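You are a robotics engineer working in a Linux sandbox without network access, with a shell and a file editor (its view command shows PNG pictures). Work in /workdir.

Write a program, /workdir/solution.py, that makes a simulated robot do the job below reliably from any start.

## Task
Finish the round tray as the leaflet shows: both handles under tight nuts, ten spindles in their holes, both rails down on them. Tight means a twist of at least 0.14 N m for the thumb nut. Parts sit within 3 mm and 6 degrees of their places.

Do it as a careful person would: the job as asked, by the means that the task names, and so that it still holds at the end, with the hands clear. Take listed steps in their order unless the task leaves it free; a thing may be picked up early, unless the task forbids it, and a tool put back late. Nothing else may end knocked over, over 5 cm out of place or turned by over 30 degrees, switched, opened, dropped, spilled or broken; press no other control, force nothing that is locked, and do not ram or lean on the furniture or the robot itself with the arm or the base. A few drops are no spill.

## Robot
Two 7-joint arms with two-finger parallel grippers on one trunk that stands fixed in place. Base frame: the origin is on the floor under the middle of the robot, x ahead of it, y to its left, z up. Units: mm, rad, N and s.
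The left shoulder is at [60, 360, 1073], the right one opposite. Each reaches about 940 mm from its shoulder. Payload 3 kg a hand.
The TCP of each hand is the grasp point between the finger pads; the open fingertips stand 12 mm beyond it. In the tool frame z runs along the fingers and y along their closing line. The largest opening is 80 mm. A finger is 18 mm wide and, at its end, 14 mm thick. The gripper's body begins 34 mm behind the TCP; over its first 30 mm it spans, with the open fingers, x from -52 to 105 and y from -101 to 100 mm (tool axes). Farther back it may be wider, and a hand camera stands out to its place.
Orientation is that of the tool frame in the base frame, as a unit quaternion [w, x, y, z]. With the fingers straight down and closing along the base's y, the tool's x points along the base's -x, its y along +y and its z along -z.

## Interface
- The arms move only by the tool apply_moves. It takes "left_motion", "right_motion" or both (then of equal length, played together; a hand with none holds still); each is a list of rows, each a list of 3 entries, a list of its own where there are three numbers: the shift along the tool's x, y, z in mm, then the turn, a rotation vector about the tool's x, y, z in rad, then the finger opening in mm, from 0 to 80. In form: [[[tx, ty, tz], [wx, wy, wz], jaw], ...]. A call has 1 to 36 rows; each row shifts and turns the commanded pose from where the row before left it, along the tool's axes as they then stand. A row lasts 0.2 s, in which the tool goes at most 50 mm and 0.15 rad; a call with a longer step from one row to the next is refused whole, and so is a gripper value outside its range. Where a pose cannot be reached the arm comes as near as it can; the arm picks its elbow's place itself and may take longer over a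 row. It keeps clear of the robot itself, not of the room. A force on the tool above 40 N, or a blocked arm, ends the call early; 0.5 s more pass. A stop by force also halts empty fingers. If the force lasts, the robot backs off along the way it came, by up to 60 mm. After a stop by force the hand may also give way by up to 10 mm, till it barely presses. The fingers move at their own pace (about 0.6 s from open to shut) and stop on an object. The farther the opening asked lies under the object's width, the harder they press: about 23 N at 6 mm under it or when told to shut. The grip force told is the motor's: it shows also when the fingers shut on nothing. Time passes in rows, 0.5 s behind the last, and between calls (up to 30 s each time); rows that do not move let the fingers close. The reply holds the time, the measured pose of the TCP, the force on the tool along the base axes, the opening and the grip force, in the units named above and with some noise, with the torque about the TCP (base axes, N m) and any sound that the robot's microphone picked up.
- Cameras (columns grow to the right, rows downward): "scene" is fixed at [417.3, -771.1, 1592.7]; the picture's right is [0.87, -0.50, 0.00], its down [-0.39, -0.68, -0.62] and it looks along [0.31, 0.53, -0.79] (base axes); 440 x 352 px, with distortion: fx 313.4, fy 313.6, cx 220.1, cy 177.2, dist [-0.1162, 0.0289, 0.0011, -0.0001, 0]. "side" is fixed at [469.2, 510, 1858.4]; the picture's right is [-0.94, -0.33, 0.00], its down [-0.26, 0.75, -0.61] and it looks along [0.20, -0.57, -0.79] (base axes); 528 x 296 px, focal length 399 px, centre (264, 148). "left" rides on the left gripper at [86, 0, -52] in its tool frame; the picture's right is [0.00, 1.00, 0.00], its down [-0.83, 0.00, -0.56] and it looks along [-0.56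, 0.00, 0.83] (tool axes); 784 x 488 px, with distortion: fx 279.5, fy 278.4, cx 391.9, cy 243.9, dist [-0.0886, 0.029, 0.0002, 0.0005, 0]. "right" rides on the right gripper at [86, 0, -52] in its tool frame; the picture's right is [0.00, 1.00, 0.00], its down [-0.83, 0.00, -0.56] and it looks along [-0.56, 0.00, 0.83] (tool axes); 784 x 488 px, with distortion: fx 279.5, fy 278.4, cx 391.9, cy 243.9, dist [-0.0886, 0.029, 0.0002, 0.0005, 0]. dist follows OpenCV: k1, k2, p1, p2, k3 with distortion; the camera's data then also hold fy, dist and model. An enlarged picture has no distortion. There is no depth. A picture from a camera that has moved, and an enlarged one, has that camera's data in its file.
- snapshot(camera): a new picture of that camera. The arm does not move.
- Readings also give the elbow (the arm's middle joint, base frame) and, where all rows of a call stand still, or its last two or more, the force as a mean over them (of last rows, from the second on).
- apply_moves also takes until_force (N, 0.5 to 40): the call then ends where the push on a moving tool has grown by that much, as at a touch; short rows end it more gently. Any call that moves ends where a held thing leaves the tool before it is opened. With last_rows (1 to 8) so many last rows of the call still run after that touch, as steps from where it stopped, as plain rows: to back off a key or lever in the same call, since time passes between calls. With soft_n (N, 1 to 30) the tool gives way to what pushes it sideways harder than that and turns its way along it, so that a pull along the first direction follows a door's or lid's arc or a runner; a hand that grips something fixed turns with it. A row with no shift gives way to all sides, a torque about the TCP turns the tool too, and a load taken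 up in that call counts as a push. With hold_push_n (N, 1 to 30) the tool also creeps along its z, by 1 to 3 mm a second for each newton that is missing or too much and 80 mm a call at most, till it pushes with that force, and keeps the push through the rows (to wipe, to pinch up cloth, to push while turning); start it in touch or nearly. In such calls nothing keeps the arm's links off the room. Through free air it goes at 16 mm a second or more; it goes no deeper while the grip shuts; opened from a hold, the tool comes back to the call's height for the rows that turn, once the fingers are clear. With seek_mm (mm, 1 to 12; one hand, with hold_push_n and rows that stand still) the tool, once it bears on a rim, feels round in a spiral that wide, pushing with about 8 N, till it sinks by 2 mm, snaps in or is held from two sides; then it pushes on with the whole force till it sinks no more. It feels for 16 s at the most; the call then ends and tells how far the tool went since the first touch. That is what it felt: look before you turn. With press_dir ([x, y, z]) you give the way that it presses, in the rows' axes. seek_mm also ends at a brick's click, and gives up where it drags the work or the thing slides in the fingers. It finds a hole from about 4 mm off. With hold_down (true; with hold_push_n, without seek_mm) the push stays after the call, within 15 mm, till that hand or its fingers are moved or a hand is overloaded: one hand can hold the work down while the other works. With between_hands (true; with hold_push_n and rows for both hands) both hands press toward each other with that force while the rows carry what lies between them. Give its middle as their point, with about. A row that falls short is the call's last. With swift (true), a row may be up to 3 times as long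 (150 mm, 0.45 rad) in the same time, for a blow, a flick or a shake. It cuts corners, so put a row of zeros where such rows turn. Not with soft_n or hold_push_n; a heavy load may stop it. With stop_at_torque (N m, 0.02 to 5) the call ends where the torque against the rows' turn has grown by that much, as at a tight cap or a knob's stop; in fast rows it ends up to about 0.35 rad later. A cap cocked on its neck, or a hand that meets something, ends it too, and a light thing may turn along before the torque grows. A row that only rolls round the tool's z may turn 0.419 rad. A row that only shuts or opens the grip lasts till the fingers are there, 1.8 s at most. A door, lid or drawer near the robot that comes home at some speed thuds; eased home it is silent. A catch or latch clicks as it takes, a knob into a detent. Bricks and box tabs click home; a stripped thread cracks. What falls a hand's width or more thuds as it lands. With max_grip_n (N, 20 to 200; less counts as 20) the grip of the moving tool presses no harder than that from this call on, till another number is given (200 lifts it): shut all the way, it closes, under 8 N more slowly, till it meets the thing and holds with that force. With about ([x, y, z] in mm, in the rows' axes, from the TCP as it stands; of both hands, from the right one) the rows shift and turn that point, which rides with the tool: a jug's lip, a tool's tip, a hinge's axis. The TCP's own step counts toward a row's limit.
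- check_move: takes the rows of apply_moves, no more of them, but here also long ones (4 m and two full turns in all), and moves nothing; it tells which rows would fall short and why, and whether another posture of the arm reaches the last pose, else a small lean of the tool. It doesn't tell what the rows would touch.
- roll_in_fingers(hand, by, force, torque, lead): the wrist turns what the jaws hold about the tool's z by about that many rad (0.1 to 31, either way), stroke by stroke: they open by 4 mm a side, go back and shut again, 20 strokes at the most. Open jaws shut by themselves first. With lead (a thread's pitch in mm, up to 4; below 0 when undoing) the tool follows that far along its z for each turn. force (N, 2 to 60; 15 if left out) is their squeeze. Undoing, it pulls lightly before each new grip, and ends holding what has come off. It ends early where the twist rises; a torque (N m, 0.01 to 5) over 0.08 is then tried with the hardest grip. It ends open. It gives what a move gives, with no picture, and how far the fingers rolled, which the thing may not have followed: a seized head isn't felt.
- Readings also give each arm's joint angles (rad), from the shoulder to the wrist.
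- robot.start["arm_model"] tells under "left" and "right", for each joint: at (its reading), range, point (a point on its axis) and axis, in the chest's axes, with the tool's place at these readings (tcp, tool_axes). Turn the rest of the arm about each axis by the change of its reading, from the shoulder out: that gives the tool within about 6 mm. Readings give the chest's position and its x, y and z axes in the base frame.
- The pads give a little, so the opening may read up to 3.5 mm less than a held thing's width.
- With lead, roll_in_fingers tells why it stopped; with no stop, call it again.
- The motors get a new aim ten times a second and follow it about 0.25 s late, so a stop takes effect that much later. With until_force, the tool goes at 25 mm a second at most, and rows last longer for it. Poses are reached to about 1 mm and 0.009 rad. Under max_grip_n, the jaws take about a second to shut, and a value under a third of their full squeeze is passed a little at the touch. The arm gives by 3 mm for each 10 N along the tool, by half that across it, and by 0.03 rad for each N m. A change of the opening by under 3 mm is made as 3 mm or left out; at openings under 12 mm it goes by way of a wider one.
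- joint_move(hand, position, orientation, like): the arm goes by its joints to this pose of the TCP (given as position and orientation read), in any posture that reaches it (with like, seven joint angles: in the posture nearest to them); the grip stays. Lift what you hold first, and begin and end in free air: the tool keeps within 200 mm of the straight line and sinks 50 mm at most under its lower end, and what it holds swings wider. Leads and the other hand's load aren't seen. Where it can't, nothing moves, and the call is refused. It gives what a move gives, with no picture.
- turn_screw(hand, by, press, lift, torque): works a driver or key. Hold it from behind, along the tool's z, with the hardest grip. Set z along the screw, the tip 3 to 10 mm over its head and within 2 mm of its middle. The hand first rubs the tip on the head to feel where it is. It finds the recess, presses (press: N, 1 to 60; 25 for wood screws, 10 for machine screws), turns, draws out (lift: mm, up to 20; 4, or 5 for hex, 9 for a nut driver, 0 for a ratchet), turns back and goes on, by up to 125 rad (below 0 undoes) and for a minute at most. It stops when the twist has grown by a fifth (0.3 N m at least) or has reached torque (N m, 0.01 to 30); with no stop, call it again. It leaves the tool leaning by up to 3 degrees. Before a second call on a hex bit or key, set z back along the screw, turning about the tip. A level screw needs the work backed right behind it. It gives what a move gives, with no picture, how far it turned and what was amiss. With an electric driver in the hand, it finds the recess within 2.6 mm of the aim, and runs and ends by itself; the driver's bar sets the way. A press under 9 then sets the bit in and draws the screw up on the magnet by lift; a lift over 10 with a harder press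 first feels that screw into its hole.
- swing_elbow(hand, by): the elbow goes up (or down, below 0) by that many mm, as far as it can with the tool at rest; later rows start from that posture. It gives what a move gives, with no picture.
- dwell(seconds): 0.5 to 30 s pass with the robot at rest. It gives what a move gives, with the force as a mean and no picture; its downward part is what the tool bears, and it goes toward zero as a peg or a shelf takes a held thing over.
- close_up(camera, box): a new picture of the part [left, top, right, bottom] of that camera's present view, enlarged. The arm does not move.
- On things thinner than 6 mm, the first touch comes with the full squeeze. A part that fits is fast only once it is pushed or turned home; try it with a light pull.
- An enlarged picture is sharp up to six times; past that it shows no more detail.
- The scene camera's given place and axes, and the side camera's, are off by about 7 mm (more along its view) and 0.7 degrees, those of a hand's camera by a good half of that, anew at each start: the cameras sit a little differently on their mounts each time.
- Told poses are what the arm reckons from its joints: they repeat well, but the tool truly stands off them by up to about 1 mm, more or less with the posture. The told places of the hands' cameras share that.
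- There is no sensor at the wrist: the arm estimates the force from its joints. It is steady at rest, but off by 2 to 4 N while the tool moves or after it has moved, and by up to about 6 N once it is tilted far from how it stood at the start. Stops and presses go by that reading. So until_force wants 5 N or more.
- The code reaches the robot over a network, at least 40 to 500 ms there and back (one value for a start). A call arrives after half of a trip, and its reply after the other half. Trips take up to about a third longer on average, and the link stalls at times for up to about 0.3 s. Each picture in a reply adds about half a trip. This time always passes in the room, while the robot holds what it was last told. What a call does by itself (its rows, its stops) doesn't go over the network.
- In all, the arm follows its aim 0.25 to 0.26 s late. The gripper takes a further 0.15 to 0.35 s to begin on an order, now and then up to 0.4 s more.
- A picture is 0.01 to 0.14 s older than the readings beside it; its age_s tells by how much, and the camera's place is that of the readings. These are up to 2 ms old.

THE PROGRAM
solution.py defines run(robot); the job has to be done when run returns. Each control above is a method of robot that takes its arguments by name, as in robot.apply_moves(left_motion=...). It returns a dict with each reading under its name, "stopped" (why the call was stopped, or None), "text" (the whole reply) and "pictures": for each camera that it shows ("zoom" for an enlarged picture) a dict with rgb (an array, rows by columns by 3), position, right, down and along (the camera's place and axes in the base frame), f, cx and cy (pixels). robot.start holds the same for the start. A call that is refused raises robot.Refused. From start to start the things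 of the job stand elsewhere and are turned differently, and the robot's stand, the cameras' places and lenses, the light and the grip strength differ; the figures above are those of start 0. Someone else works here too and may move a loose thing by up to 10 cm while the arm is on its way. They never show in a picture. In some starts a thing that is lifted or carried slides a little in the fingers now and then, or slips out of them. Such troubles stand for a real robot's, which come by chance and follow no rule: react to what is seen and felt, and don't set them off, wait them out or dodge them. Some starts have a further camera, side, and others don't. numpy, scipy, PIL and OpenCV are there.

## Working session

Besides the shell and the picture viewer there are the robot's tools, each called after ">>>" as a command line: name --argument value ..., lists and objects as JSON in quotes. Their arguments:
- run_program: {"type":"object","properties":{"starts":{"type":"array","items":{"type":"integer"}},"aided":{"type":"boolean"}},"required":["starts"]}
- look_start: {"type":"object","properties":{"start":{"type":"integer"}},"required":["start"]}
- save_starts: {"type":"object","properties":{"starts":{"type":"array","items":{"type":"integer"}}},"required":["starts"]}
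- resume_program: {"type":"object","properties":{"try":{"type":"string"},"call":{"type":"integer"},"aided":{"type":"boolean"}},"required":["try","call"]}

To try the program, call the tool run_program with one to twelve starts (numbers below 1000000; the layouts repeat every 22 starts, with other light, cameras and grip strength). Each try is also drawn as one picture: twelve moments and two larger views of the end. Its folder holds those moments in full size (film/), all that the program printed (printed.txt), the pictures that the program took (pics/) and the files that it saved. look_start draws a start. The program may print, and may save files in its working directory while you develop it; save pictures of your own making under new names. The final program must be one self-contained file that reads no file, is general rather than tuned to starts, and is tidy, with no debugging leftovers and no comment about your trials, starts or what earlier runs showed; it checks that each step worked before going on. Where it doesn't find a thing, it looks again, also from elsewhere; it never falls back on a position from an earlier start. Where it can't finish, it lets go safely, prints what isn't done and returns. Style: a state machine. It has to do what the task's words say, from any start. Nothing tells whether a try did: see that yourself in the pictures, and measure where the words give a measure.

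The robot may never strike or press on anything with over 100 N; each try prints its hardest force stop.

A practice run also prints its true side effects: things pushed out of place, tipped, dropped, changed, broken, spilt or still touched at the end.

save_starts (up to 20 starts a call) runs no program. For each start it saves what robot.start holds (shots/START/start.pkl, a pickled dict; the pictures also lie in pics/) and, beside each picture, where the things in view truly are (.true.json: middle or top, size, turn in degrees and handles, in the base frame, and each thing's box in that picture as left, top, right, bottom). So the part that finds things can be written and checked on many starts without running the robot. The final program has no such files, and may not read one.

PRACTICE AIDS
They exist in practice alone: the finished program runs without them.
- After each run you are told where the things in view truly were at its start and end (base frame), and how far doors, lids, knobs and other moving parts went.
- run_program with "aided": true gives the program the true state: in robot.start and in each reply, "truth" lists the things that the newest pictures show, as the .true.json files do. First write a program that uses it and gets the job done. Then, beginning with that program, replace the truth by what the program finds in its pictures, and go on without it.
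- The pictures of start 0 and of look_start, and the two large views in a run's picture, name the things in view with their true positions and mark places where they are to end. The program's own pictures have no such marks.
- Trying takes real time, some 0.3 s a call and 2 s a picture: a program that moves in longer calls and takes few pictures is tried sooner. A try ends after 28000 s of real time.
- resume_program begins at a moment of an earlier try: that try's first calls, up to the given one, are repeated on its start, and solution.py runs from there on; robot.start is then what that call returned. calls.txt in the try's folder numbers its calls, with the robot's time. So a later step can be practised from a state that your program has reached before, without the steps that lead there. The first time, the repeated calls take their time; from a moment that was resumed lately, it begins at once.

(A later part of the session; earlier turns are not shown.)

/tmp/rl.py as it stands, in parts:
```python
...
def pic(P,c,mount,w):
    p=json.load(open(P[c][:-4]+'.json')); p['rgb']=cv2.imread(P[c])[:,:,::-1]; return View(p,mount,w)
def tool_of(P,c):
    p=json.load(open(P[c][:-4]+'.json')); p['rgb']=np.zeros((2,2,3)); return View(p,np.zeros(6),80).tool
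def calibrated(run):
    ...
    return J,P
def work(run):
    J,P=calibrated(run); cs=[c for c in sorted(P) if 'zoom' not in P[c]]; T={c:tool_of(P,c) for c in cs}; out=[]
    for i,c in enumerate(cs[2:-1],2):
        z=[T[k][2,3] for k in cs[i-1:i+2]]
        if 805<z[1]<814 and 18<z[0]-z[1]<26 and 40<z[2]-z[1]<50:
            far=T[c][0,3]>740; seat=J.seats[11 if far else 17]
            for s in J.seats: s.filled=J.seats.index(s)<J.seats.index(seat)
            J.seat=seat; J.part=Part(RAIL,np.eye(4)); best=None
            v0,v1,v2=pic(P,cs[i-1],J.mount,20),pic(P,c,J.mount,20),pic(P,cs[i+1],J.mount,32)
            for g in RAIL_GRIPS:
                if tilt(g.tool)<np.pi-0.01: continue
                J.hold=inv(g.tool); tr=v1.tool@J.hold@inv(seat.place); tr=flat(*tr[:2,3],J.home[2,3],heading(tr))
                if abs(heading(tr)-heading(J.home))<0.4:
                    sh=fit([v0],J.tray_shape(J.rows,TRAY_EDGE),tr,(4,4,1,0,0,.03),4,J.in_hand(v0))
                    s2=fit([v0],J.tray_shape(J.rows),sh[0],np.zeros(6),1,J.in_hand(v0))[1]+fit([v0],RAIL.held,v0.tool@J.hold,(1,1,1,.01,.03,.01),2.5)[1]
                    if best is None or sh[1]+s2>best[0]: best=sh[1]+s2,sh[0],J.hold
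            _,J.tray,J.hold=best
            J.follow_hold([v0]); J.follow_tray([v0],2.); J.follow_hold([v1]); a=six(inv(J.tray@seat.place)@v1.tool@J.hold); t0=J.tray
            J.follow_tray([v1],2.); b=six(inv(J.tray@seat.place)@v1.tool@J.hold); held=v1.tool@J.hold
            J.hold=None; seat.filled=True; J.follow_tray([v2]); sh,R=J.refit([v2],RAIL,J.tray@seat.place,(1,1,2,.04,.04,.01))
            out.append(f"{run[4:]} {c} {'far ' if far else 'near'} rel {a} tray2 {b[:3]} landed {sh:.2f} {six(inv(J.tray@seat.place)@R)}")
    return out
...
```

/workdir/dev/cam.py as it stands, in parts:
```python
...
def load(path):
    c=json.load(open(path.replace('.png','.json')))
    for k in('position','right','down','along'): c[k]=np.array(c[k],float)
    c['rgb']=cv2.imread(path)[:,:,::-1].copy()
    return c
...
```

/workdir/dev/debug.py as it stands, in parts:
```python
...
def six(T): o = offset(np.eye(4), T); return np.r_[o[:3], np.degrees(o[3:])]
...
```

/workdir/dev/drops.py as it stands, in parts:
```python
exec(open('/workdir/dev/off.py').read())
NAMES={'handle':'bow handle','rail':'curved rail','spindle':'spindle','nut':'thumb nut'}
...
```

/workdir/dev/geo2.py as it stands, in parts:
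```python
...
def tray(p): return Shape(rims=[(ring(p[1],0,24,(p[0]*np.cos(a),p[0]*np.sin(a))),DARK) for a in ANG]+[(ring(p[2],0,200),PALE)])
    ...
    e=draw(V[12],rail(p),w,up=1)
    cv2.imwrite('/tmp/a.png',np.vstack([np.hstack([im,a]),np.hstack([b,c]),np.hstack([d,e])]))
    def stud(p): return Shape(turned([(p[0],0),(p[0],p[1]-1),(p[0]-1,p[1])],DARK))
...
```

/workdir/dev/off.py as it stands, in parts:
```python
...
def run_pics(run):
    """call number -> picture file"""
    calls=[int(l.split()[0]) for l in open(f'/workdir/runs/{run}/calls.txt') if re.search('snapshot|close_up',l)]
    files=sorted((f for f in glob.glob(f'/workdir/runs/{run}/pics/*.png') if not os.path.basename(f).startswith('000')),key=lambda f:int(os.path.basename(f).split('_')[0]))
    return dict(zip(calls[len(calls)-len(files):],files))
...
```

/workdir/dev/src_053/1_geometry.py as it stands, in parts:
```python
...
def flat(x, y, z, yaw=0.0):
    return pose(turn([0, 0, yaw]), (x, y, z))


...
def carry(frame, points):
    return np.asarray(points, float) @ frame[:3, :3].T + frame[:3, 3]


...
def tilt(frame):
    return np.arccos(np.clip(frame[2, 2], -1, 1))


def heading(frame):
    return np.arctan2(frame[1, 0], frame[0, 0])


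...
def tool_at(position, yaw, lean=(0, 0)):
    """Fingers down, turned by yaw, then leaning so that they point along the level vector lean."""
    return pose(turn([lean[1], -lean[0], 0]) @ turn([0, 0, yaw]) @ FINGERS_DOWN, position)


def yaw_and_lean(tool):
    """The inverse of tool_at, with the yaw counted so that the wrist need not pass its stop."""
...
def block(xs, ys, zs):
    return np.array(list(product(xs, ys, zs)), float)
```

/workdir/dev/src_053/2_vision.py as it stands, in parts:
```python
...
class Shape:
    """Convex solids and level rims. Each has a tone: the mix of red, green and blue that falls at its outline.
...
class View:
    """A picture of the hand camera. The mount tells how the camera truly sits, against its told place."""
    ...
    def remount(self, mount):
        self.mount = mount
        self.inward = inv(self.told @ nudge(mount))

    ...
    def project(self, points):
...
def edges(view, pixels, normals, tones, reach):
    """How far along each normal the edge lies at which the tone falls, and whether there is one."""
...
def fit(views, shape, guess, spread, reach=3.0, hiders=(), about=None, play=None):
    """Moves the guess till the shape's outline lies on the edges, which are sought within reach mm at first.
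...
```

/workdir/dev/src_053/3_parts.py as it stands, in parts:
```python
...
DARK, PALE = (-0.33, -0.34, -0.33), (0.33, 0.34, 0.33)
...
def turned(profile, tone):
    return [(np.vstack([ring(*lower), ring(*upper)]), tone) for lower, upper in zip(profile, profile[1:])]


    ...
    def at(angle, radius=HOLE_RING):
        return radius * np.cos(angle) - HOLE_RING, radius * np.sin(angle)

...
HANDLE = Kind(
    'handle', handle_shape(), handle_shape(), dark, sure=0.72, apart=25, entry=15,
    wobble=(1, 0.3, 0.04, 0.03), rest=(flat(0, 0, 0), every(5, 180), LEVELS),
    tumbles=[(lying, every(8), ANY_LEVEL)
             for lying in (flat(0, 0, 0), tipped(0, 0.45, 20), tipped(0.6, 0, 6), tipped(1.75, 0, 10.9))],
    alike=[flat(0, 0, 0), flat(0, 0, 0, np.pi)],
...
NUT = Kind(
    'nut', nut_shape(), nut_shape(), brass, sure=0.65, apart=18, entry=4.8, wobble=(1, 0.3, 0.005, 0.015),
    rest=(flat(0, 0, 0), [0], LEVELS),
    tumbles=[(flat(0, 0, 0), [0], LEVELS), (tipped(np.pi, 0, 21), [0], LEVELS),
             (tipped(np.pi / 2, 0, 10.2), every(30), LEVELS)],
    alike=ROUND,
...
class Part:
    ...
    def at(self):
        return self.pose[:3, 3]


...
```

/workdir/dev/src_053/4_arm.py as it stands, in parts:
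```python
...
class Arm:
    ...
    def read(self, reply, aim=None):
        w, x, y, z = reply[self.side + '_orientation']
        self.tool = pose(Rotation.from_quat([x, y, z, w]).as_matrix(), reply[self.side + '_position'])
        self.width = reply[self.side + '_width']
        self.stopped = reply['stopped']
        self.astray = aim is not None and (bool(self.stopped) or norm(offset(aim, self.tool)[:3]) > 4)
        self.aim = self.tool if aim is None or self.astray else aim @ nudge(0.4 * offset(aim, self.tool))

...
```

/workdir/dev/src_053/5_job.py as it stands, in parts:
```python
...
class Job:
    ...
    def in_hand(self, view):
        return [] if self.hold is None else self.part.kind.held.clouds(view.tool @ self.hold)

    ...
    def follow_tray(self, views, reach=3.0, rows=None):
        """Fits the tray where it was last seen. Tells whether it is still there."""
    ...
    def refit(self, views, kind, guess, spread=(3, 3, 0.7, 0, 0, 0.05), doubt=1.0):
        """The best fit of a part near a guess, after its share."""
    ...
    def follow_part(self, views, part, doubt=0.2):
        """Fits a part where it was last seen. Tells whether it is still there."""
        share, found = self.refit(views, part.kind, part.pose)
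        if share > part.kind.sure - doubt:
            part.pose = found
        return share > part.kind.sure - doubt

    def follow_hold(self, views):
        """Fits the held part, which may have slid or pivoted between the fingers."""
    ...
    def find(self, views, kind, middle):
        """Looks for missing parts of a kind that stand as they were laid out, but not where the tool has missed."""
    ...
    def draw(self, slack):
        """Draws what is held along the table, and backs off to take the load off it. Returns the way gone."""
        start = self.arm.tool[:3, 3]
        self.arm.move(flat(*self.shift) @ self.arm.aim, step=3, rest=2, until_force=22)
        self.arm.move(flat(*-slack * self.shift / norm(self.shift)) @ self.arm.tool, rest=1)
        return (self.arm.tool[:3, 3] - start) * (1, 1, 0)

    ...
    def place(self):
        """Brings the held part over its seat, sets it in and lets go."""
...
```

```bash
cd /workdir; python3 -c "
import json
d=json.load(open('shots/69/pics/000_scene.true.json')); print(type(d)); print(json.dumps(d)[:2500])"
cat > /tmp/f69.py <<'E'
src=open('/tmp/rl.py').read(); exec(src[:src.index('def work')])
for s in (67,68,69,70,71,73,75,76):
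    J,P=calibrated(f'053_start{s}')
    d=json.load(open(f'/workdir/shots/{s}/pics/000_side.true.json'))
    print(s,J.mount[:3],np.degrees(J.mount[3:]),J.tray[:3,3],np.degrees(heading(J.tray)),[t for t in (d if isinstance(d,list) else d['things']) if 'tray' in str(t.get('name'))][:1])
E
python3 /tmp/f69.py
```

```text
<class 'dict'>
{"time_s": 0.0, "things": [{"name": "rose tray board", "centre": [772.0, -266.0, 747.0], "size": [320.0, 320.0, 54.0], "yaw": -93.0, "tilt": 0, "foot_top_z": [720.0, 774.0], "box": [165, 152, 262, 229]}, {"name": "spindle", "centre": [870.0, 100.0, 758.0], "size": [16.0, 16.0, 56.0], "yaw": -90.0, "tilt": 0, "foot_top_z": [730.0, 786.0], "box": [129, 262, 137, 273]}, {"name": "spindle", "centre": [870.0, 35.0, 758.0], "size": [16.0, 16.0, 56.0], "yaw": -90.0, "tilt": 0, "foot_top_z": [730.0, 786.0], "box": [141, 244, 148, 255]}, {"name": "spindle", "centre": [870.0, -30.0, 758.0], "size": [16.0, 16.0, 56.0], "yaw": -90.0, "tilt": 0, "foot_top_z": [730.0, 786.0], "box": [151, 227, 158, 238]}, {"name": "spindle", "centre": [815.0, 100.0, 758.0], "size": [16.0, 16.0, 56.0], "yaw": -90.0, "tilt": 0, "foot_top_z": [730.0, 786.0], "box": [146, 269, 154, 280]}, {"name": "spindle", "centre": [815.0, 35.0, 758.0], "size": [16.0, 16.0, 56.0], "yaw": -90.0, "tilt": 0, "foot_top_z": [730.0, 786.0], "box": [157, 250, 164, 261]}, {"name": "spindle", "centre": [815.0, -30.0, 758.0], "size": [16.0, 16.0, 56.0], "yaw": -90.0, "tilt": 0, "foot_top_z": [730.0, 786.0], "box": [167, 233, 173, 244]}, {"name": "spindle", "centre": [760.0, 100.0, 758.0], "size": [16.0, 16.0, 56.0], "yaw": -90.0, "tilt": 0, "foot_top_z": [730.0, 786.0], "box": [164, 276, 171, 287]}, {"name": "spindle", "centre": [760.0, 35.0, 758.0], "size": [16.0, 16.0, 56.0], "yaw": -90.0, "tilt":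 0, "foot_top_z": [730.0, 786.0], "box": [174, 256, 181, 267]}, {"name": "spindle", "centre": [760.0, -30.0, 758.0], "size": [16.0, 16.0, 56.0], "yaw": -90.0, "tilt": 0, "foot_top_z": [730.0, 786.0], "box": [183, 239, 190, 250]}, {"name": "spindle", "centre": [705.0, 100.0, 758.0], "size": [16.0, 16.0, 56.0], "yaw": -90.0, "tilt": 0, "foot_top_z": [730.0, 786.0], "box": [182, 283, 188, 294]}, {"name": "curved rail", "centre": [773.0, -496.0, 736.0], "size": [211.0, 57.0, 14.0], "yaw": 2.0, "tilt": 0, "foot_top_z": [729.0, 743.0], "box": [212, 133, 267, 154]}, {"name": "bow handle", "centre": [777.0, -603.0, 748.0], "size": [22.0, 139.0, 39.0], "yaw": -88.0, "tilt": 0, "foot_top_z": [729.0, 768.0], "box": [229, 119, 264, 134]}, {"name": "curved rail", "centre": [775.0, -548.0, 736.0], "size": [211.0, 57.0, 14.0], "yaw": 2.0, "tilt": 0, "foot_top_z": [729.0, 743.0], "box": [218, 124, 270, 144]}, {"name": "bow handle", "centre": [778.0, -648.0, 748.0], "size": [22.0, 139.0, 39.0], "yaw": -88.0, "tilt": 0, "foot_top_z": [72
67 [ 0.17  0.19 -0.72] [-0.05  0.02 -0.23] [ 764.87 -266.24  759.19] -0.06636640318719374 [{'name': 'rose tray board', 'centre': [765.0, -265.0, 747.0], 'size': [320.0, 320.0, 54.0], 'yaw': -90.0, 'tilt': 0, 'foot_top_z': [720.0, 774.0], 'box': [237, 109, 323, 187]}]
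68 [-1.69  4.19 -2.9 ] [-0.1  -0.16  0.03] [ 750.48 -268.45  760.9 ] -1.1293742791145627 [{'name': 'rose tray board', 'centre': [752.0, -269.0, 747.0], 'size': [320.0, 320.0, 54.0], 'yaw': -91.0, 'tilt': 0, 'foot_top_z': [720.0, 774.0], 'box': [215, 118, 304, 195]}]
69 [4.87 2.76 2.15] [ 0.21  0.05 -0.21] [ 770.24 -265.37  760.92] -2.9735795150395785 [{'name': 'rose tray board', 'centre': [772.0, -266.0, 747.0], 'size': [320.0, 320.0, 54.0], 'yaw': -93.0, 'tilt': 0, 'foot_top_z': [720.0, 774.0], 'box': [232, 114, 337, 210]}]
70 [ 0.71 -3.07 -4.8 ] [0.08 0.07 0.08] [ 756.84 -264.5   760.09] -4.493749113117161 [{'name': 'rose tray board', 'centre': [757.0, -264.0, 747.0], 'size': [320.0, 320.0, 54.0], 'yaw': -95.0, 'tilt': 0, 'foot_top_z': [720.0, 774.0], 'box': [248, 152, 282, 176]}]
71 [ 0.24 -3.79  5.71] [ 0.15  0.17 -0.01] [ 766.85 -246.37  759.56] -0.510385662757465 [{'name': 'rose tray board', 'centre': [767.0, -246.0, 747.0], 'size': [320.0, 320.0, 54.0], 'yaw': -91.0, 'tilt': 0, 'foot_top_z': [720.0, 774.0], 'box': [210, 115, 293, 185]}]
73 [ 0.6  -3.85  5.07] [0.08 0.23 0.5 ] [ 762.71 -270.66  759.57] -2.518133926708618 [{'name': 'rose tray board', 'centre': [762.0, -270.0, 747.0], 'size': [320.0, 320.0, 54.0], 'yaw': -92.0, 'tilt': 0, 'foot_top_z': [720.0, 774.0], 'box': [227, 116, 308, 190]}]
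75 [-4.29  3.71  2.6 ] [-0.31 -0.13 -0.63] [ 747.15 -256.46  760.18] -0.9361657942941767 [{'name': 'rose tray board', 'centre': [747.0, -255.0, 747.0], 'size': [320.0, 320.0, 54.0], 'yaw': -91.0, 'tilt': 0, 'foot_top_z': [720.0, 774.0], 'box': [213, 122, 305, 201]}]
76 [-0.98 -0.19  0.52] [ 0.14 -0.1   0.05] [ 767.69 -257.45  758.85] 2.5921752565303136 [{'name': 'rose tray board', 'centre': [768.0, -259.0, 747.0], 'size': [320.0, 320.0, 54.0], 'yaw': -87.0, 'tilt': 0, 'foot_top_z': [720.0, 774.0], 'box': [237, 141, 294, 174]}]
```

```bash
cd /workdir; cat > /tmp/f69.py <<'E'
src=open('/tmp/rl.py').read(); exec(src[:src.index('def work')])
J,P=calibrated('053_start69')
for s in J.seats[:2]: s.filled=True
J.seat=J.seats[2]
v=[pic(P,c,J.mount,80) for c in (21,23,25,27)]
J.find(v,NUT,v[0].tool[:3,3]); print([p.at for p in J.loose])
part=min(J.loose,key=lambda p:norm(p.at[:2]-(650,-40)))
for c in (131,133):
    print(J.refit([pic(P,c,J.mount,31)],NUT,part.pose)[0]); J.follow_part([pic(P,c,J.mount,31)],part); print(part.at, pic(P,c,J.mount,31).tool[:3,3])
J.loose.remove(part); J.part=part
t=pic(P,140,J.mount,19.3).tool; print(yaw_and_lean(t))
J.hold=inv(tool_at((0,0,17),0))
ims=[]
STUD=Shape(turned([(3,2.5),(3,14.5)],PALE))
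for c in (140,143,147,150,155,159,163,167,171,175,180,184,189):
    vs=[pic(P,c,J.mount,19.3),pic(P,c+1,J.mount,19.3)]
    a=J.follow_hold(vs); sh=fit(vs,NUT.held,vs[0].tool@J.hold,np.zeros(6),1)[1]; b=J.follow_tray(vs[:1],3.)
    stud=J.tray@flat(*J.seat.place[:2,3],0); nut=vs[0].tool@J.hold
    st,s2=fit(vs,STUD,stud,(1.5,1.5,0,0,0,0),2.0,J.in_hand(vs[0]))
    print(c,a,b,'%.2f'%sh,'hold',six(inv(tool_at((0,0,0),0)).T@np.eye(4))[:0],J.hold[:3,3],'tilt %.1f'%np.degrees(tilt(nut)),'tray',J.tray[:3,3],'%.2f'%np.degrees(heading(J.tray)),'nut-stud',(nut-stud)[:3,3],'stud d',(st-stud)[:3,3],'%.2f'%s2)
    if c in (143,155): ims.append(draw(vs[1],[(NUT.held,nut),(STUD,stud),(HANDLE.shape,J.tray@J.seats[0].place)],1))
cv2.imwrite('/tmp/a.png',np.hstack(ims))
E
python3 /tmp/f69.py
```

```text
[array([650.71,   9.66, 730.46]), array([650.76,  59.6 , 730.49]), array([650.78, -40.33, 730.3 ]), array([650.89, 109.62, 730.32])]
0.8035714285714286
[650.93 -39.72 730.21] [650.5  -38.62 868.02]
0.6582278481012658
[649.64 -40.24 730.41] [650.39 -39.79 777.  ]
(np.float64(0.21064876079286732), array([0.01, 0.  ]))
140 True True 0.74 hold [] [-1.82  0.04 16.83] tilt 7.7 tray [ 771.11 -265.87  759.18] -2.90 nut-stud [ 1.96  1.46 57.62] stud d [0.44 0.59 0.  ] 0.94
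143 True True 0.73 hold [] [-1.71  0.05 16.81] tilt 0.3 tray [ 771.4  -266.15  759.12] -2.92 nut-stud [-0.59  1.02 26.95] stud d [0.83 0.79 0.  ] 0.84
147 True True 0.77 hold [] [-1.58  0.01 16.73] tilt 0.3 tray [ 771.32 -265.71  759.15] -2.92 nut-stud [-0.12 -0.37 56.6 ] stud d [0.68 0.38 0.  ] 0.89
150 True True 0.73 hold [] [-1.49  0.03 16.7 ] tilt 0.2 tray [ 771.63 -265.74  758.96] -3.11 nut-stud [-1.17 -0.19 27.12] stud d [0.24 0.33 0.  ] 0.86
155 True True 0.72 hold [] [-1.38 -0.01 16.73] tilt 0.4 tray [ 771.18 -265.82  761.11] -3.19 nut-stud [-0.11  0.3  13.23] stud d [-0.01  0.21  0.  ] 0.69
159 True True 0.75 hold [] [-1.43  0.01 16.67] tilt 0.4 tray [ 771.55 -265.83  759.  ] -3.13 nut-stud [-0.98  0.09 26.49] stud d [0.24 0.35 0.  ] 0.88
163 True False 0.70 hold [] [-1.37 -0.04 16.7 ] tilt 0.3 tray [ 771.55 -265.83  759.  ] -3.13 nut-stud [-0.86 -0.53 15.06] stud d [0.39 0.4  0.  ] 0.71
167 True True 0.72 hold [] [-1.37 -0.01 16.67] tilt 0.3 tray [ 771.57 -265.67  759.07] -3.15 nut-stud [-2.53 -1.22 26.98] stud d [0.19 0.27 0.  ] 0.83
171 True True 0.72 hold [] [-1.27 -0.08 16.71] tilt 0.3 tray [ 771.41 -265.6   760.98] -3.11 nut-stud [-0.5  -0.53 13.26] stud d [-0.03  0.13  0.  ] 0.83
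175 True True 0.76 hold [] [-1.34 -0.02 16.65] tilt 0.3 tray [ 771.7  -265.9   758.94] -3.19 nut-stud [-1.66 -0.5  27.07] stud d [0.15 0.29 0.  ] 0.87
180 True True 0.69 hold [] [-1.28 -0.03 16.67] tilt 0.4 tray [ 771.53 -265.65  760.98] -3.17 nut-stud [-2.03 -0.67 13.41] stud d [-0.01  0.27  0.  ] 0.79
184 True True 0.75 hold [] [-1.28 -0.01 16.64] tilt 0.3 tray [ 771.62 -265.79  759.37] -3.15 nut-stud [-1.06 -0.99 27.25] stud d [0.17 0.29 0.  ] 0.90
189 True False 0.70 hold [] [-1.22 -0.01 16.67] tilt 0.2 tray [ 771.62 -265.79  759.37] -3.15 nut-stud [-0.54  0.8  14.82] stud d [0.27 0.33 0.  ] 0.75
```

View /tmp/a.png

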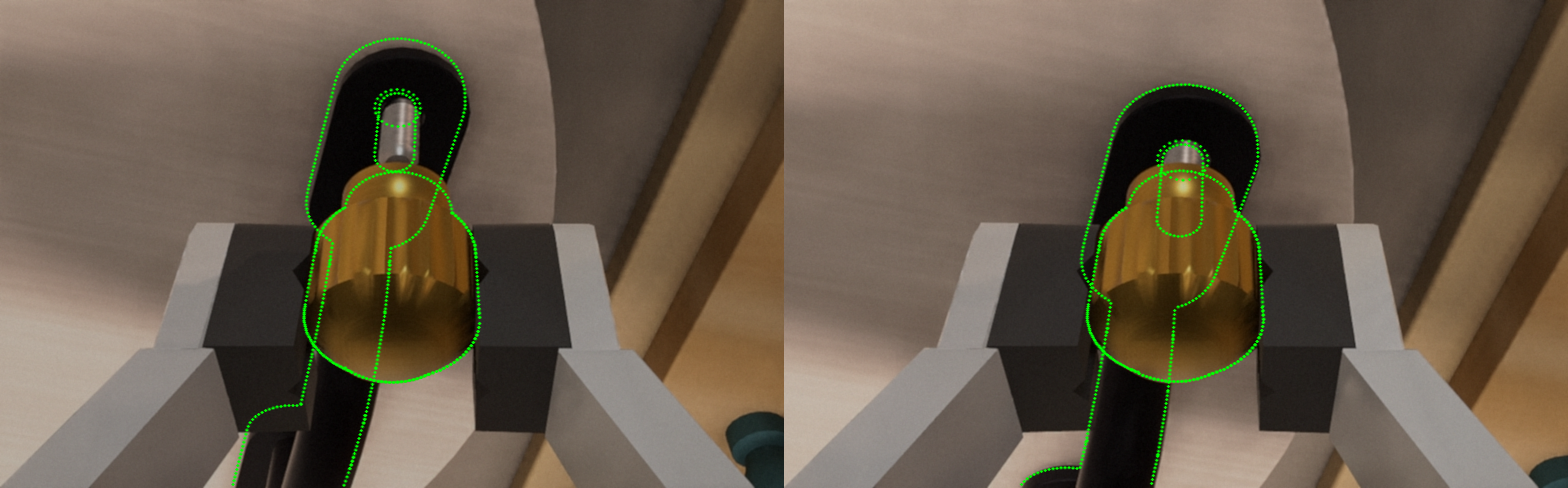

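```bash
cd /workdir; cat > /tmp/f69b.py <<'E'
src=open('/tmp/rl.py').read(); exec(src[:src.index('def work')])
def work(s):
    J,P=calibrated(f'053_start{s}')
    for q in J.seats[:2]: q.filled=True
    J.seat=J.seats[2]; J.part=Part(NUT,np.eye(4))
    zs=[c for c in sorted(P) if 'zoom' in P[c] and c-1 in P and 798<tool_of(P,c)[2,3]<807 and norm((tool_of(P,c)-J.tray@J.seat.place)[:2,3])<15]
    c=zs[0]-1; vs=[pic(P,c,J.mount,19.3),pic(P,c+1,J.mount,19.3)]
    J.hold=inv(tool_at((0,0,17),yaw_and_lean(vs[0].tool)[0]))@flat(0,0,0)
    J.follow_hold(vs); J.follow_hold(vs); J.follow_tray(vs[:1],4.); J.follow_tray(vs[:1],2.)
    nut=vs[0].tool@J.hold
    FING=Shape([(block((-9,9),(side*9.65,side*15),(-9,11)),DARK) for side in (1,-1)])
    im=draw(vs[1],[(NUT.held,nut),(HANDLE.shape,J.tray@J.seats[0].place),(FING,vs[0].tool)],1)[:,150:634]
    cv2.putText(im,str(s),(5,25),0,0.8,(0,0,255),2)
    print(s,J.hold[:3,3],J.tray[2,3]-J.home[2,3],J.home[2,3],vs[0].focal,vs[0].dist)
    return im
from multiprocessing import Pool
with Pool(6) as p: ims=p.map(work,(67,68,69,70,71,75))
cv2.imwrite('/tmp/a.png',np.vstack([np.hstack(ims[:3]),np.hstack(ims[3:])]))
E
python3 /tmp/f69b.py; python3 - <<'E'
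import json
for s in (67,68,69,70,71,75):
    d=json.load(open(f'/workdir/shots/{s}/pics/000_side.true.json'))
    print(s,[(t['centre'],t['size']) for t in d['things'] if 'nut' in t['name']][:1])
E
```

```text
75 [-0.49  0.47 16.9 ] 0.29862244854291475 760.1776023345667 [279.5 278.4] [-0.09  0.03  0.    0.    0.  ]
67 [ 0.83  0.26 17.03] 0.9579593963106845 759.1944954301441 [279.5 278.4] [-0.09  0.03  0.    0.    0.  ]
69 [-0.45  0.13 16.84] -1.8025880524611466 760.9202390697042 [279.5 278.4] [-0.09  0.03  0.    0.    0.  ]
71 [-2.04  0.51 16.47] 0.8578392209493586 759.5554389966986 [279.5 278.4] [-0.09  0.03  0.    0.    0.  ]
70 [-1.89  0.18 16.49] 0.10136839633253203 760.089754755226 [279.5 278.4] [-0.09  0.03  0.    0.    0.  ]
68 [ 1.   -0.13 17.22] -0.40908028738056146 760.8955738002824 [279.5 278.4] [-0.09  0.03  0.    0.    0.  ]
67 [([652.0, 110.0, 739.0], [20.0, 20.0, 21.0])]
68 [([653.0, 124.0, 739.0], [20.0, 20.0, 21.0])]
69 [([652.0, 110.0, 739.0], [20.0, 20.0, 21.0])]
70 [([652.0, 110.0, 739.0], [20.0, 20.0, 21.0])]
71 [([652.0, 116.0, 739.0], [20.0, 20.0, 21.0])]
75 [([652.0, 110.0, 739.0], [20.0, 20.0, 21.0])]
```

View /tmp/a.png

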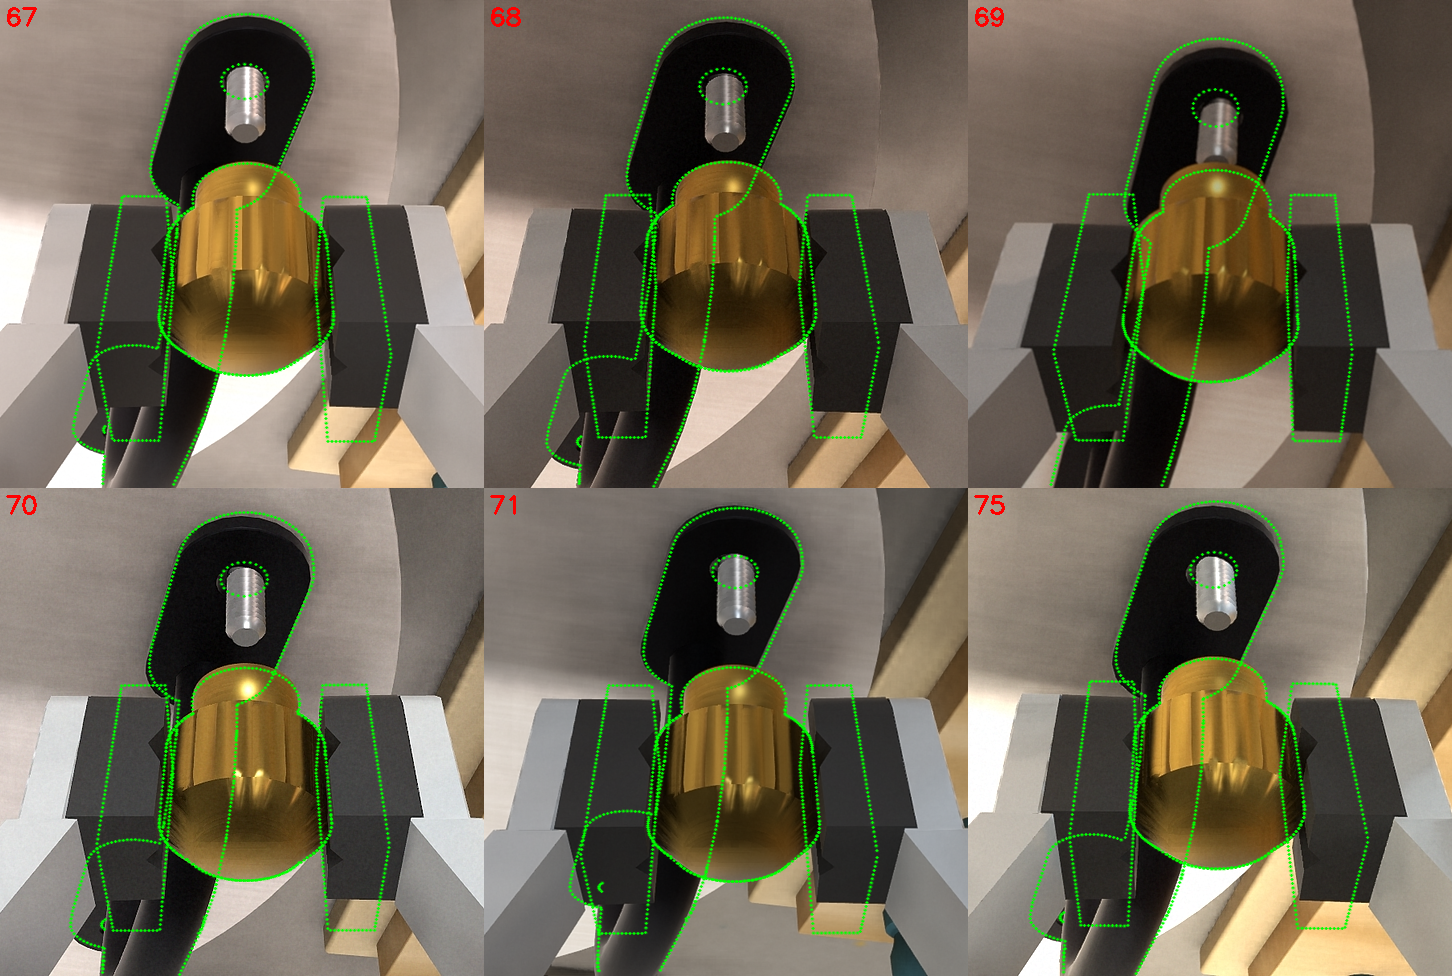

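```bash
cd /workdir; cat > /tmp/fg.py <<'E'
src=open('/tmp/rl.py').read(); exec(src[:src.index('def work')])
ims=[]
for s,c in ((67,7),(69,11),(71,17)):
    P=run_pics(f'053_start{s}'); im=cv2.imread(P[c])[290:430,200:590]; ims.append(cv2.resize(im,None,fx=4,fy=4,interpolation=cv2.INTER_CUBIC))
cv2.imwrite('/tmp/a.png',np.vstack(ims))
E
python3 /tmp/fg.py
```

```text
(no output)
```

View /tmp/a.png

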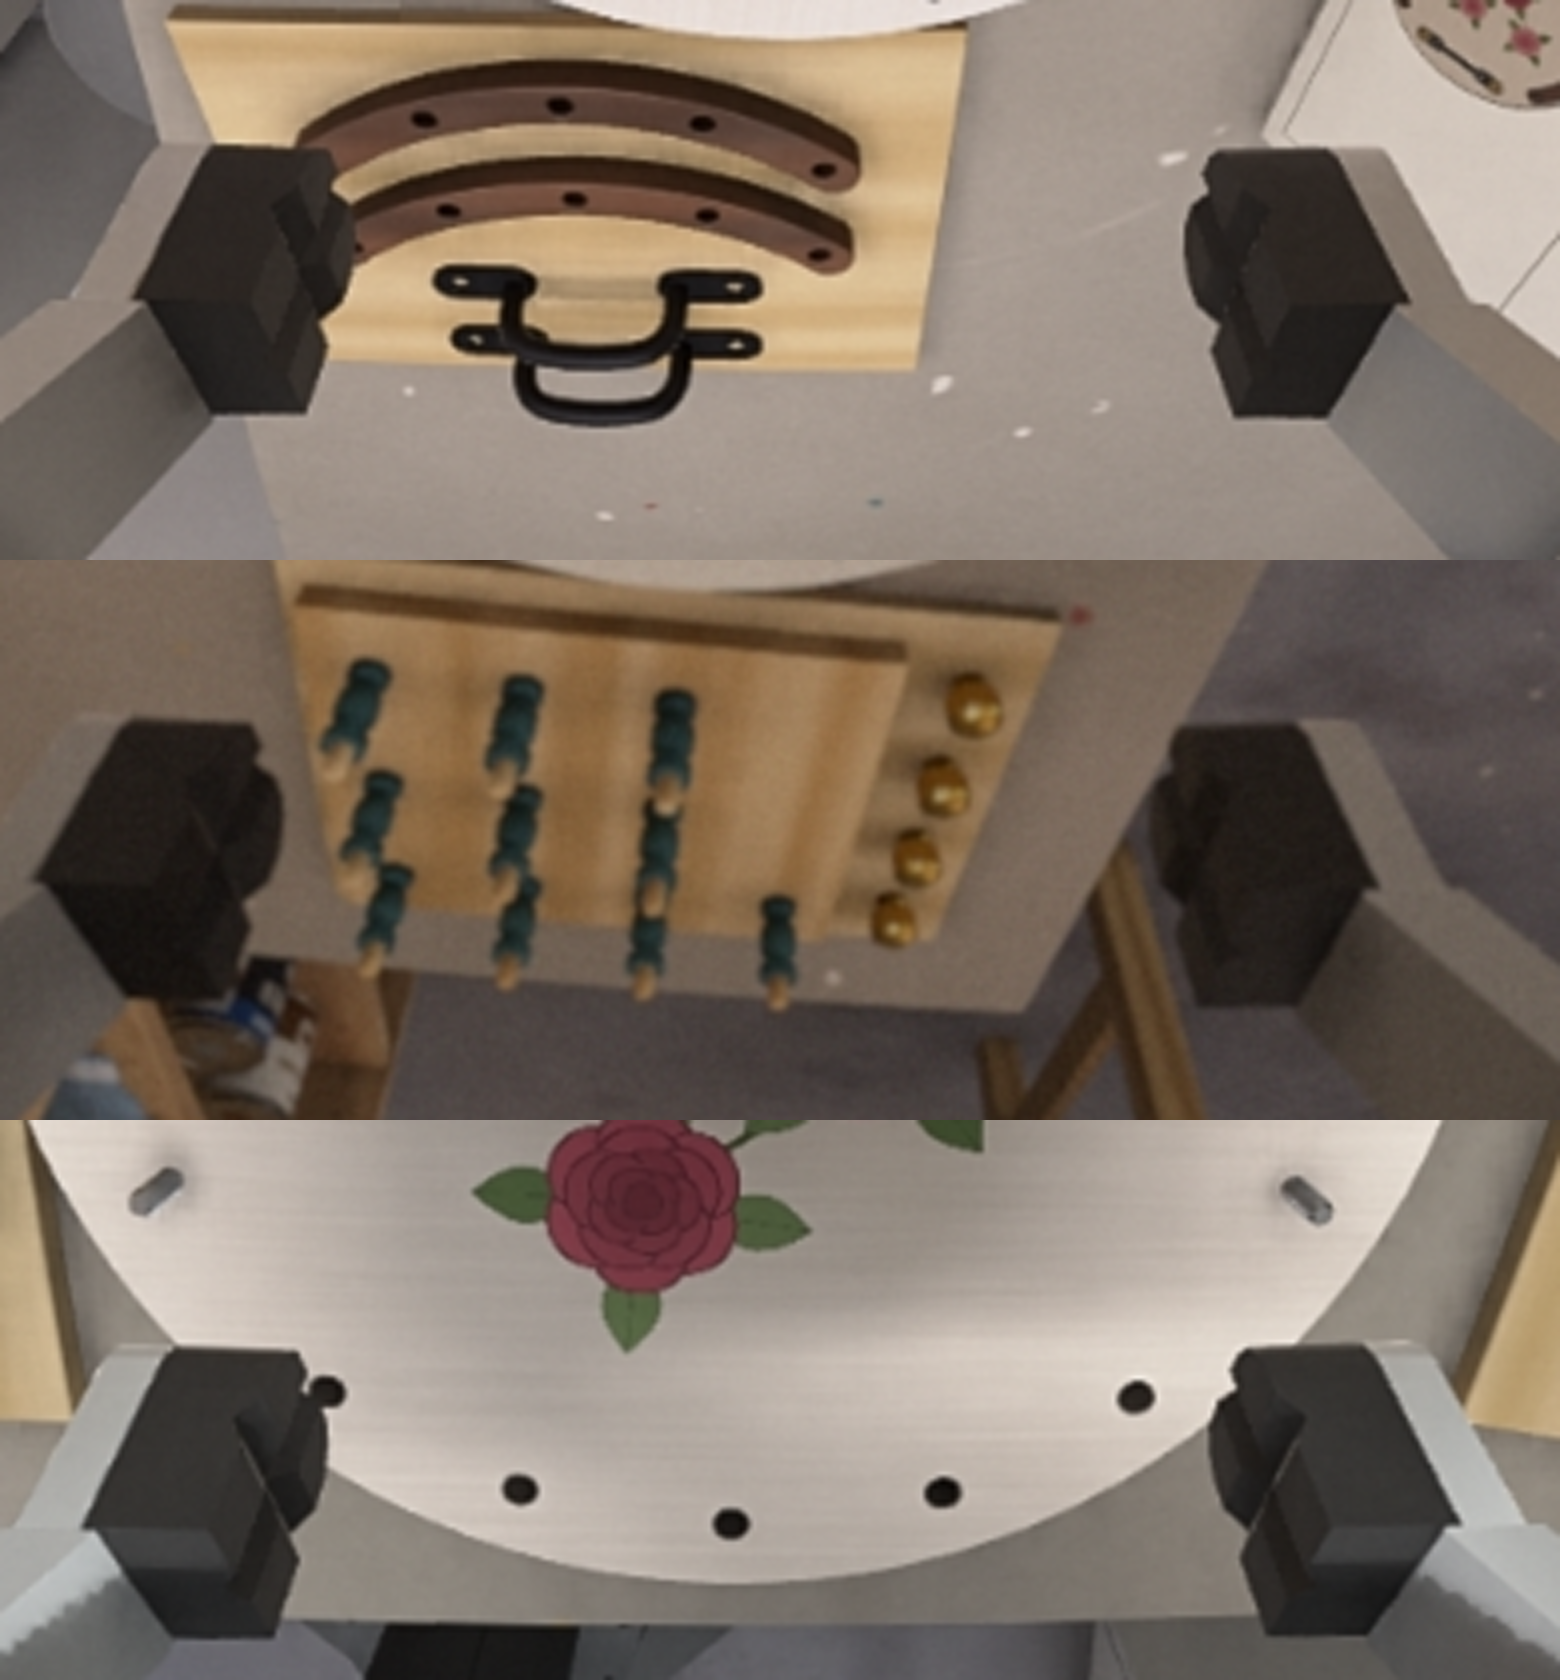

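```bash
cd /workdir; cat > /tmp/pads0.py <<'E'
src=open('/tmp/rl.py').read(); exec(src[:src.index('def work')])
def work(run):
    try:
        J,P=calibrated(run); cs=sorted(P)[2:9]
        v=[pic(P,c,J.mount,80) for c in cs]; m=v[0]; m.rgb=np.median([x.rgb for x in v],axis=0).astype(np.float32)
        return run,J.mount,J.tray,dict(vars(m))
    except Exception as e: return None
from multiprocessing import Pool
runs=sorted(os.path.basename(d) for r in ('034','037','042','051','053') for d in glob.glob(f'/workdir/runs/{r}_*'))
with Pool(6) as p: out=[o for o in p.map(work,runs) if o]
pickle.dump(out,open('/tmp/pads.pkl','wb')); print(len(out))
ims=[cv2.resize(o[3]['rgb'][290:430,200:590,::-1].astype(np.uint8),None,fx=2,fy=2) for o in out[-12:]]
cv2.imwrite('/tmp/a.png',np.vstack([np.hstack(ims[i:i+2]) for i in range(0,8,2)]))
for o in out[::5]: print(o[0],o[1][:3],o[2][2,3])
E
time python3 /tmp/pads0.py; nproc
```

```text
24
051_start55 [4.33 3.13 4.3 ] 759.5228084252624
051_start60 [-5.4   6.16 -3.7 ] 759.1355290153018
051_start65 [-0.02  0.85  1.51] 759.7343626437229
053_start70 [ 0.71 -3.07 -4.8 ] 760.089754755226
053_start75 [-4.29  3.71  2.6 ] 760.1776023345667
2
real	1m0.219s
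user	1m47.911s
sys	0m1.889s
```

View /tmp/a.png

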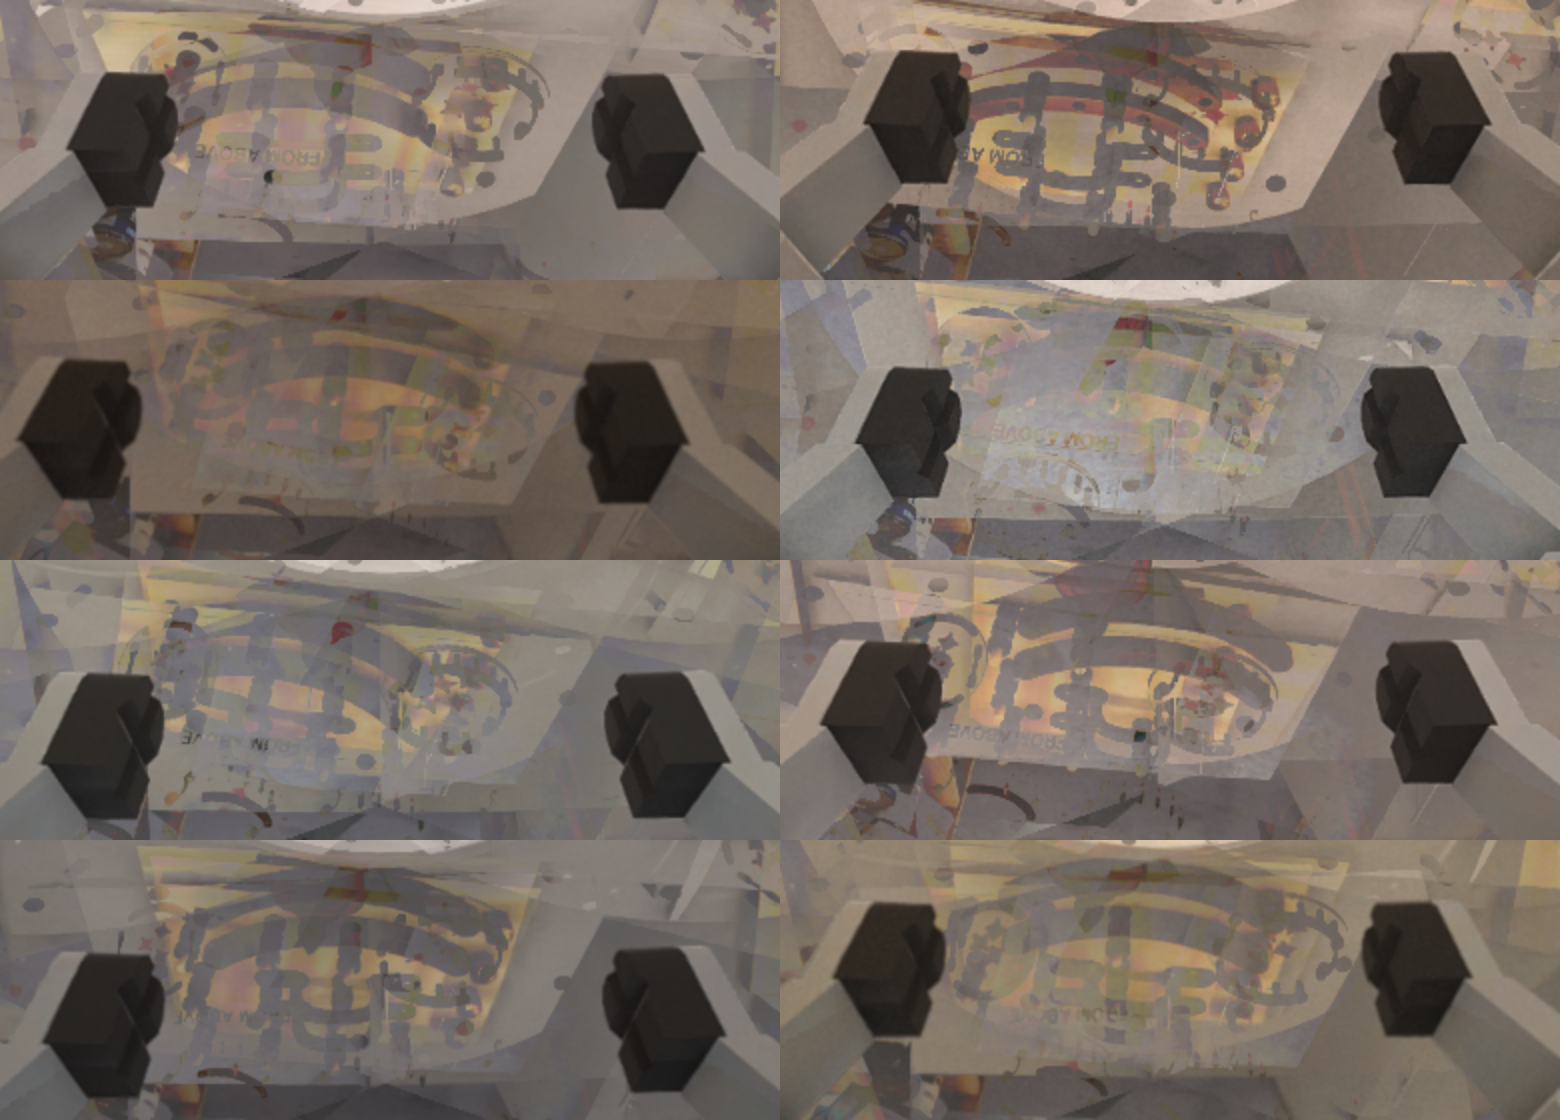

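```bash
cd /workdir; cat > /tmp/pads1.py <<'E'
import os; os.environ['OMP_NUM_THREADS']='1'
exec(open('/workdir/dev/off.py').read())
from scipy.optimize import least_squares
D=pickle.load(open('/tmp/pads.pkl','rb')); V=[]
for run,m,tr,d in D:
    v=View.__new__(View); v.__dict__.update(d); v.fingers=[]; V.append(v)
v=V[[o[0] for o in D].index('053_start67')]
px=np.array([(207,147),(327,150),(353,225),(350,285),(307,412),(215,412),(137,297)])/4+(200,290)-0.375
xs=[8,8,-7,-8.5,-8.5,-8.5,8.5]
C=np.array([least_squares(lambda p:v.project(carry(v.tool,[x,*p]))-q,[40,0]).x for x,q in zip(xs,px)]); print(C)
C[:,0]=abs(C[:,0])
def pts(C,side): return np.column_stack([xs,side*C[:,0],C[:,1]])
M=np.zeros((len(V),3))
for it,reach in enumerate((6,4,2,1.5)):
    obs=[]
    for k,v in enumerate(V):
        v.remount(D[k][1]+np.r_[M[k],0,0,0])
        for side in (1,-1):
            p=pts(C,side)
            for i in range(len(p)):
                j=(i+1)%len(p)
                if i==3: continue
                a,b=v.project(carry(v.tool,p[[i,j]])); n=int(norm(b-a)/2); t=(np.arange(n)+.5)/n
                t=t[(t*norm(b-a)>1.5)&((1-t)*norm(b-a)>1.5)]
                pix=a+(b-a)*t[:,None]; nn=(b-a)[::-1]*(1,-1)/norm(b-a); nn*=np.sign(nn@(a-v.project(carry(v.tool,p)).mean(0)))
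                o,ok=edges(v,pix,np.tile(nn,(len(t),1)),np.tile(DARK,(len(t),1)),reach)
                obs.append((k,side,i,j,t[ok],nn,(pix@nn+o)[ok]))
    def res(x,show=False):
        Cx=x[:14].reshape(7,2); Mx=x[14:].reshape(-1,3); r=[]
        for k,v in enumerate(V): v.remount(D[k][1]+np.r_[Mx[k],0,0,0])
        pr={(k,s):v.project(carry(v.tool,pts(Cx,s))) for k,v in enumerate(V) for s in (1,-1)}
        for k,side,i,j,t,nn,e in obs:
            a,b=pr[k,side][[i,j]]; r.append((a+(b-a)*t[:,None])@nn-e)
        if show:
            for i in range(7): 
                q=np.concatenate([x for x,o in zip(r,obs) if o[2]==i] or [[0]]); print(i,len(q),np.median(abs(q)).round(2))
        return np.r_[np.concatenate(r),Mx.ravel()*0.3]
    s=least_squares(res,np.r_[C.ravel(),M.ravel()],loss='soft_l1',f_scale=0.4,max_nfev=12)
    C=s.x[:14].reshape(7,2); M=s.x[14:].reshape(-1,3)
res(s.x,True); print(pts(C,1)); 
for k in range(len(V)): print(D[k][0],M[k],'%.1f'%D[k][2][2,3])
pickle.dump(pts(C,1),open('/tmp/padC.pkl','wb'))
E
time python3 /tmp/pads1.py
```

```text
[[-49.58  10.13]
 [-38.63  10.13]
 [-40.5   13.  ]
 [-39.45   7.35]
 [-39.57  -5.09]
 [-47.65  -5.38]
 [-48.91  -5.04]]Traceback (most recent call last):
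  File "/tmp/pads1.py", line 26, in <module>
    o,ok=edges(v,pix,np.tile(nn,(len(t),1)),np.tile(DARK,(len(t),1)),reach)
         ~~~~~^^^^^^^^^^^^^^^^^^^^^^^^^^^^^^^^^^^^^^^^^^^^^^^^^^^^^^^^^^^^^
  File "<string>", line 118, in edges
  File "<string>", line 118, in <genexpr>
  File "<string>", line 73, in sample
cv2.error: OpenCV(4.12.0) /io/opencv/modules/imgproc/src/imgwarp.cpp:1703: error: (-215:Assertion failed) !_map1.empty() in function 'remap'


real	0m8.778s
user	0m8.559s
sys	0m0.140s
```

```bash
cd /workdir; python3 - <<'E'
s=open('/tmp/pads1.py').read()
s=s.replace("                pix=a+","                if len(t)==0: continue\n                pix=a+").replace("xs=[8,8,-7,-8.5,-8.5,-8.5,8.5]","xs=[8,6,-5,-8.5,-8.5,-8.5,8.5]").replace("(6,4,2,1.5)","(3,3,2,1.5)")
s=s.replace("return np.r_[np.concatenate(r),Mx.ravel()*0.3]","return np.r_[np.concatenate(r),Mx.ravel()*0.3,(Cx-C0).ravel()*0.5]").replace("M=np.zeros((len(V),3))","M=np.zeros((len(V),3)); C0=C.copy()")
s=s.replace("    C=s.x[:14]","    print(s.x[:14])\n    C=s.x[:14]")
open('/tmp/pads1.py','w').write(s)
E
time python3 /tmp/pads1.py
```

```text
[[-49.58  10.13]
 [-39.61  11.73]
 [-39.63  11.6 ]
 [-39.45   7.35]
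 [-39.57  -5.09]
 [-47.65  -5.38]
 [-48.91  -5.04]]
[49.78 10.05 39.85 11.39 39.47 10.75 40.03  8.79 39.57 -5.66 48.19 -5.89 49.56 -4.67]
[49.67  9.95 39.83 11.32 39.52 10.95 39.97  9.68 39.6  -5.7  48.04 -5.93 49.43 -4.73]
[49.67  9.93 39.8  11.3  39.86 11.41 39.93 10.13 39.59 -5.72 48.05 -5.96 49.43 -4.75]
[49.67  9.91 39.72 11.28 40.01 11.61 39.74  9.77 39.6  -5.74 48.05 -5.97 49.42 -4.76]
0 582 0.14
1 295 0.37
2 88 0.21
3 1 0.0
4 458 0.22
5 738 0.12
6 873 0.07
[[ 8.   49.67  9.91]
 [ 6.   39.72 11.28]
 [-5.   40.01 11.61]
 [-8.5  39.74  9.77]
 [-8.5  39.6  -5.74]
 [-8.5  48.05 -5.97]
 [ 8.5  49.42 -4.76]]
051_start55 [-0.26  0.25  0.4 ] 759.5
051_start56 [-0.02  0.53  0.28] 759.7
051_start57 [0.05 0.24 0.19] 759.8
051_start58 [-0.07  0.12  0.65] 759.8
051_start59 [-0.12  0.47  0.1 ] 759.5
051_start60 [-0.45 -0.81  0.33] 759.1
051_start61 [-0.    0.21  0.31] 760.1
051_start62 [-0.27  0.43  0.12] 759.3
051_start63 [0.07 0.9  0.16] 760.1
051_start64 [-0.07  0.22  0.2 ] 759.4
051_start65 [-0.32  0.12  0.46] 759.7
051_start66 [0.05 0.4  0.12] 759.5
053_start67 [-0.41  0.63  0.12] 759.2
053_start68 [0.07 0.06 0.66] 760.9
053_start69 [-0.16  0.68 -1.61] 760.9
053_start70 [-0.03  0.41  0.44] 760.1
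053_start71 [-0.54  0.17  0.47] 759.6
053_start72 [-0.19  0.36  0.52] 759.2
053_start73 [-0.44  0.28  0.47] 759.6
053_start74 [-0.27  0.25  0.07] 759.4
053_start75 [-0.54  0.06  0.62] 760.2
053_start76 [-0.52  0.18  0.22] 758.8
053_start77 [-0.15 -0.24  0.62] 759.9
053_start78 [0.16 0.81 0.03] 759.7
real	0m14.149s
user	0m13.967s
sys	0m0.121s
```

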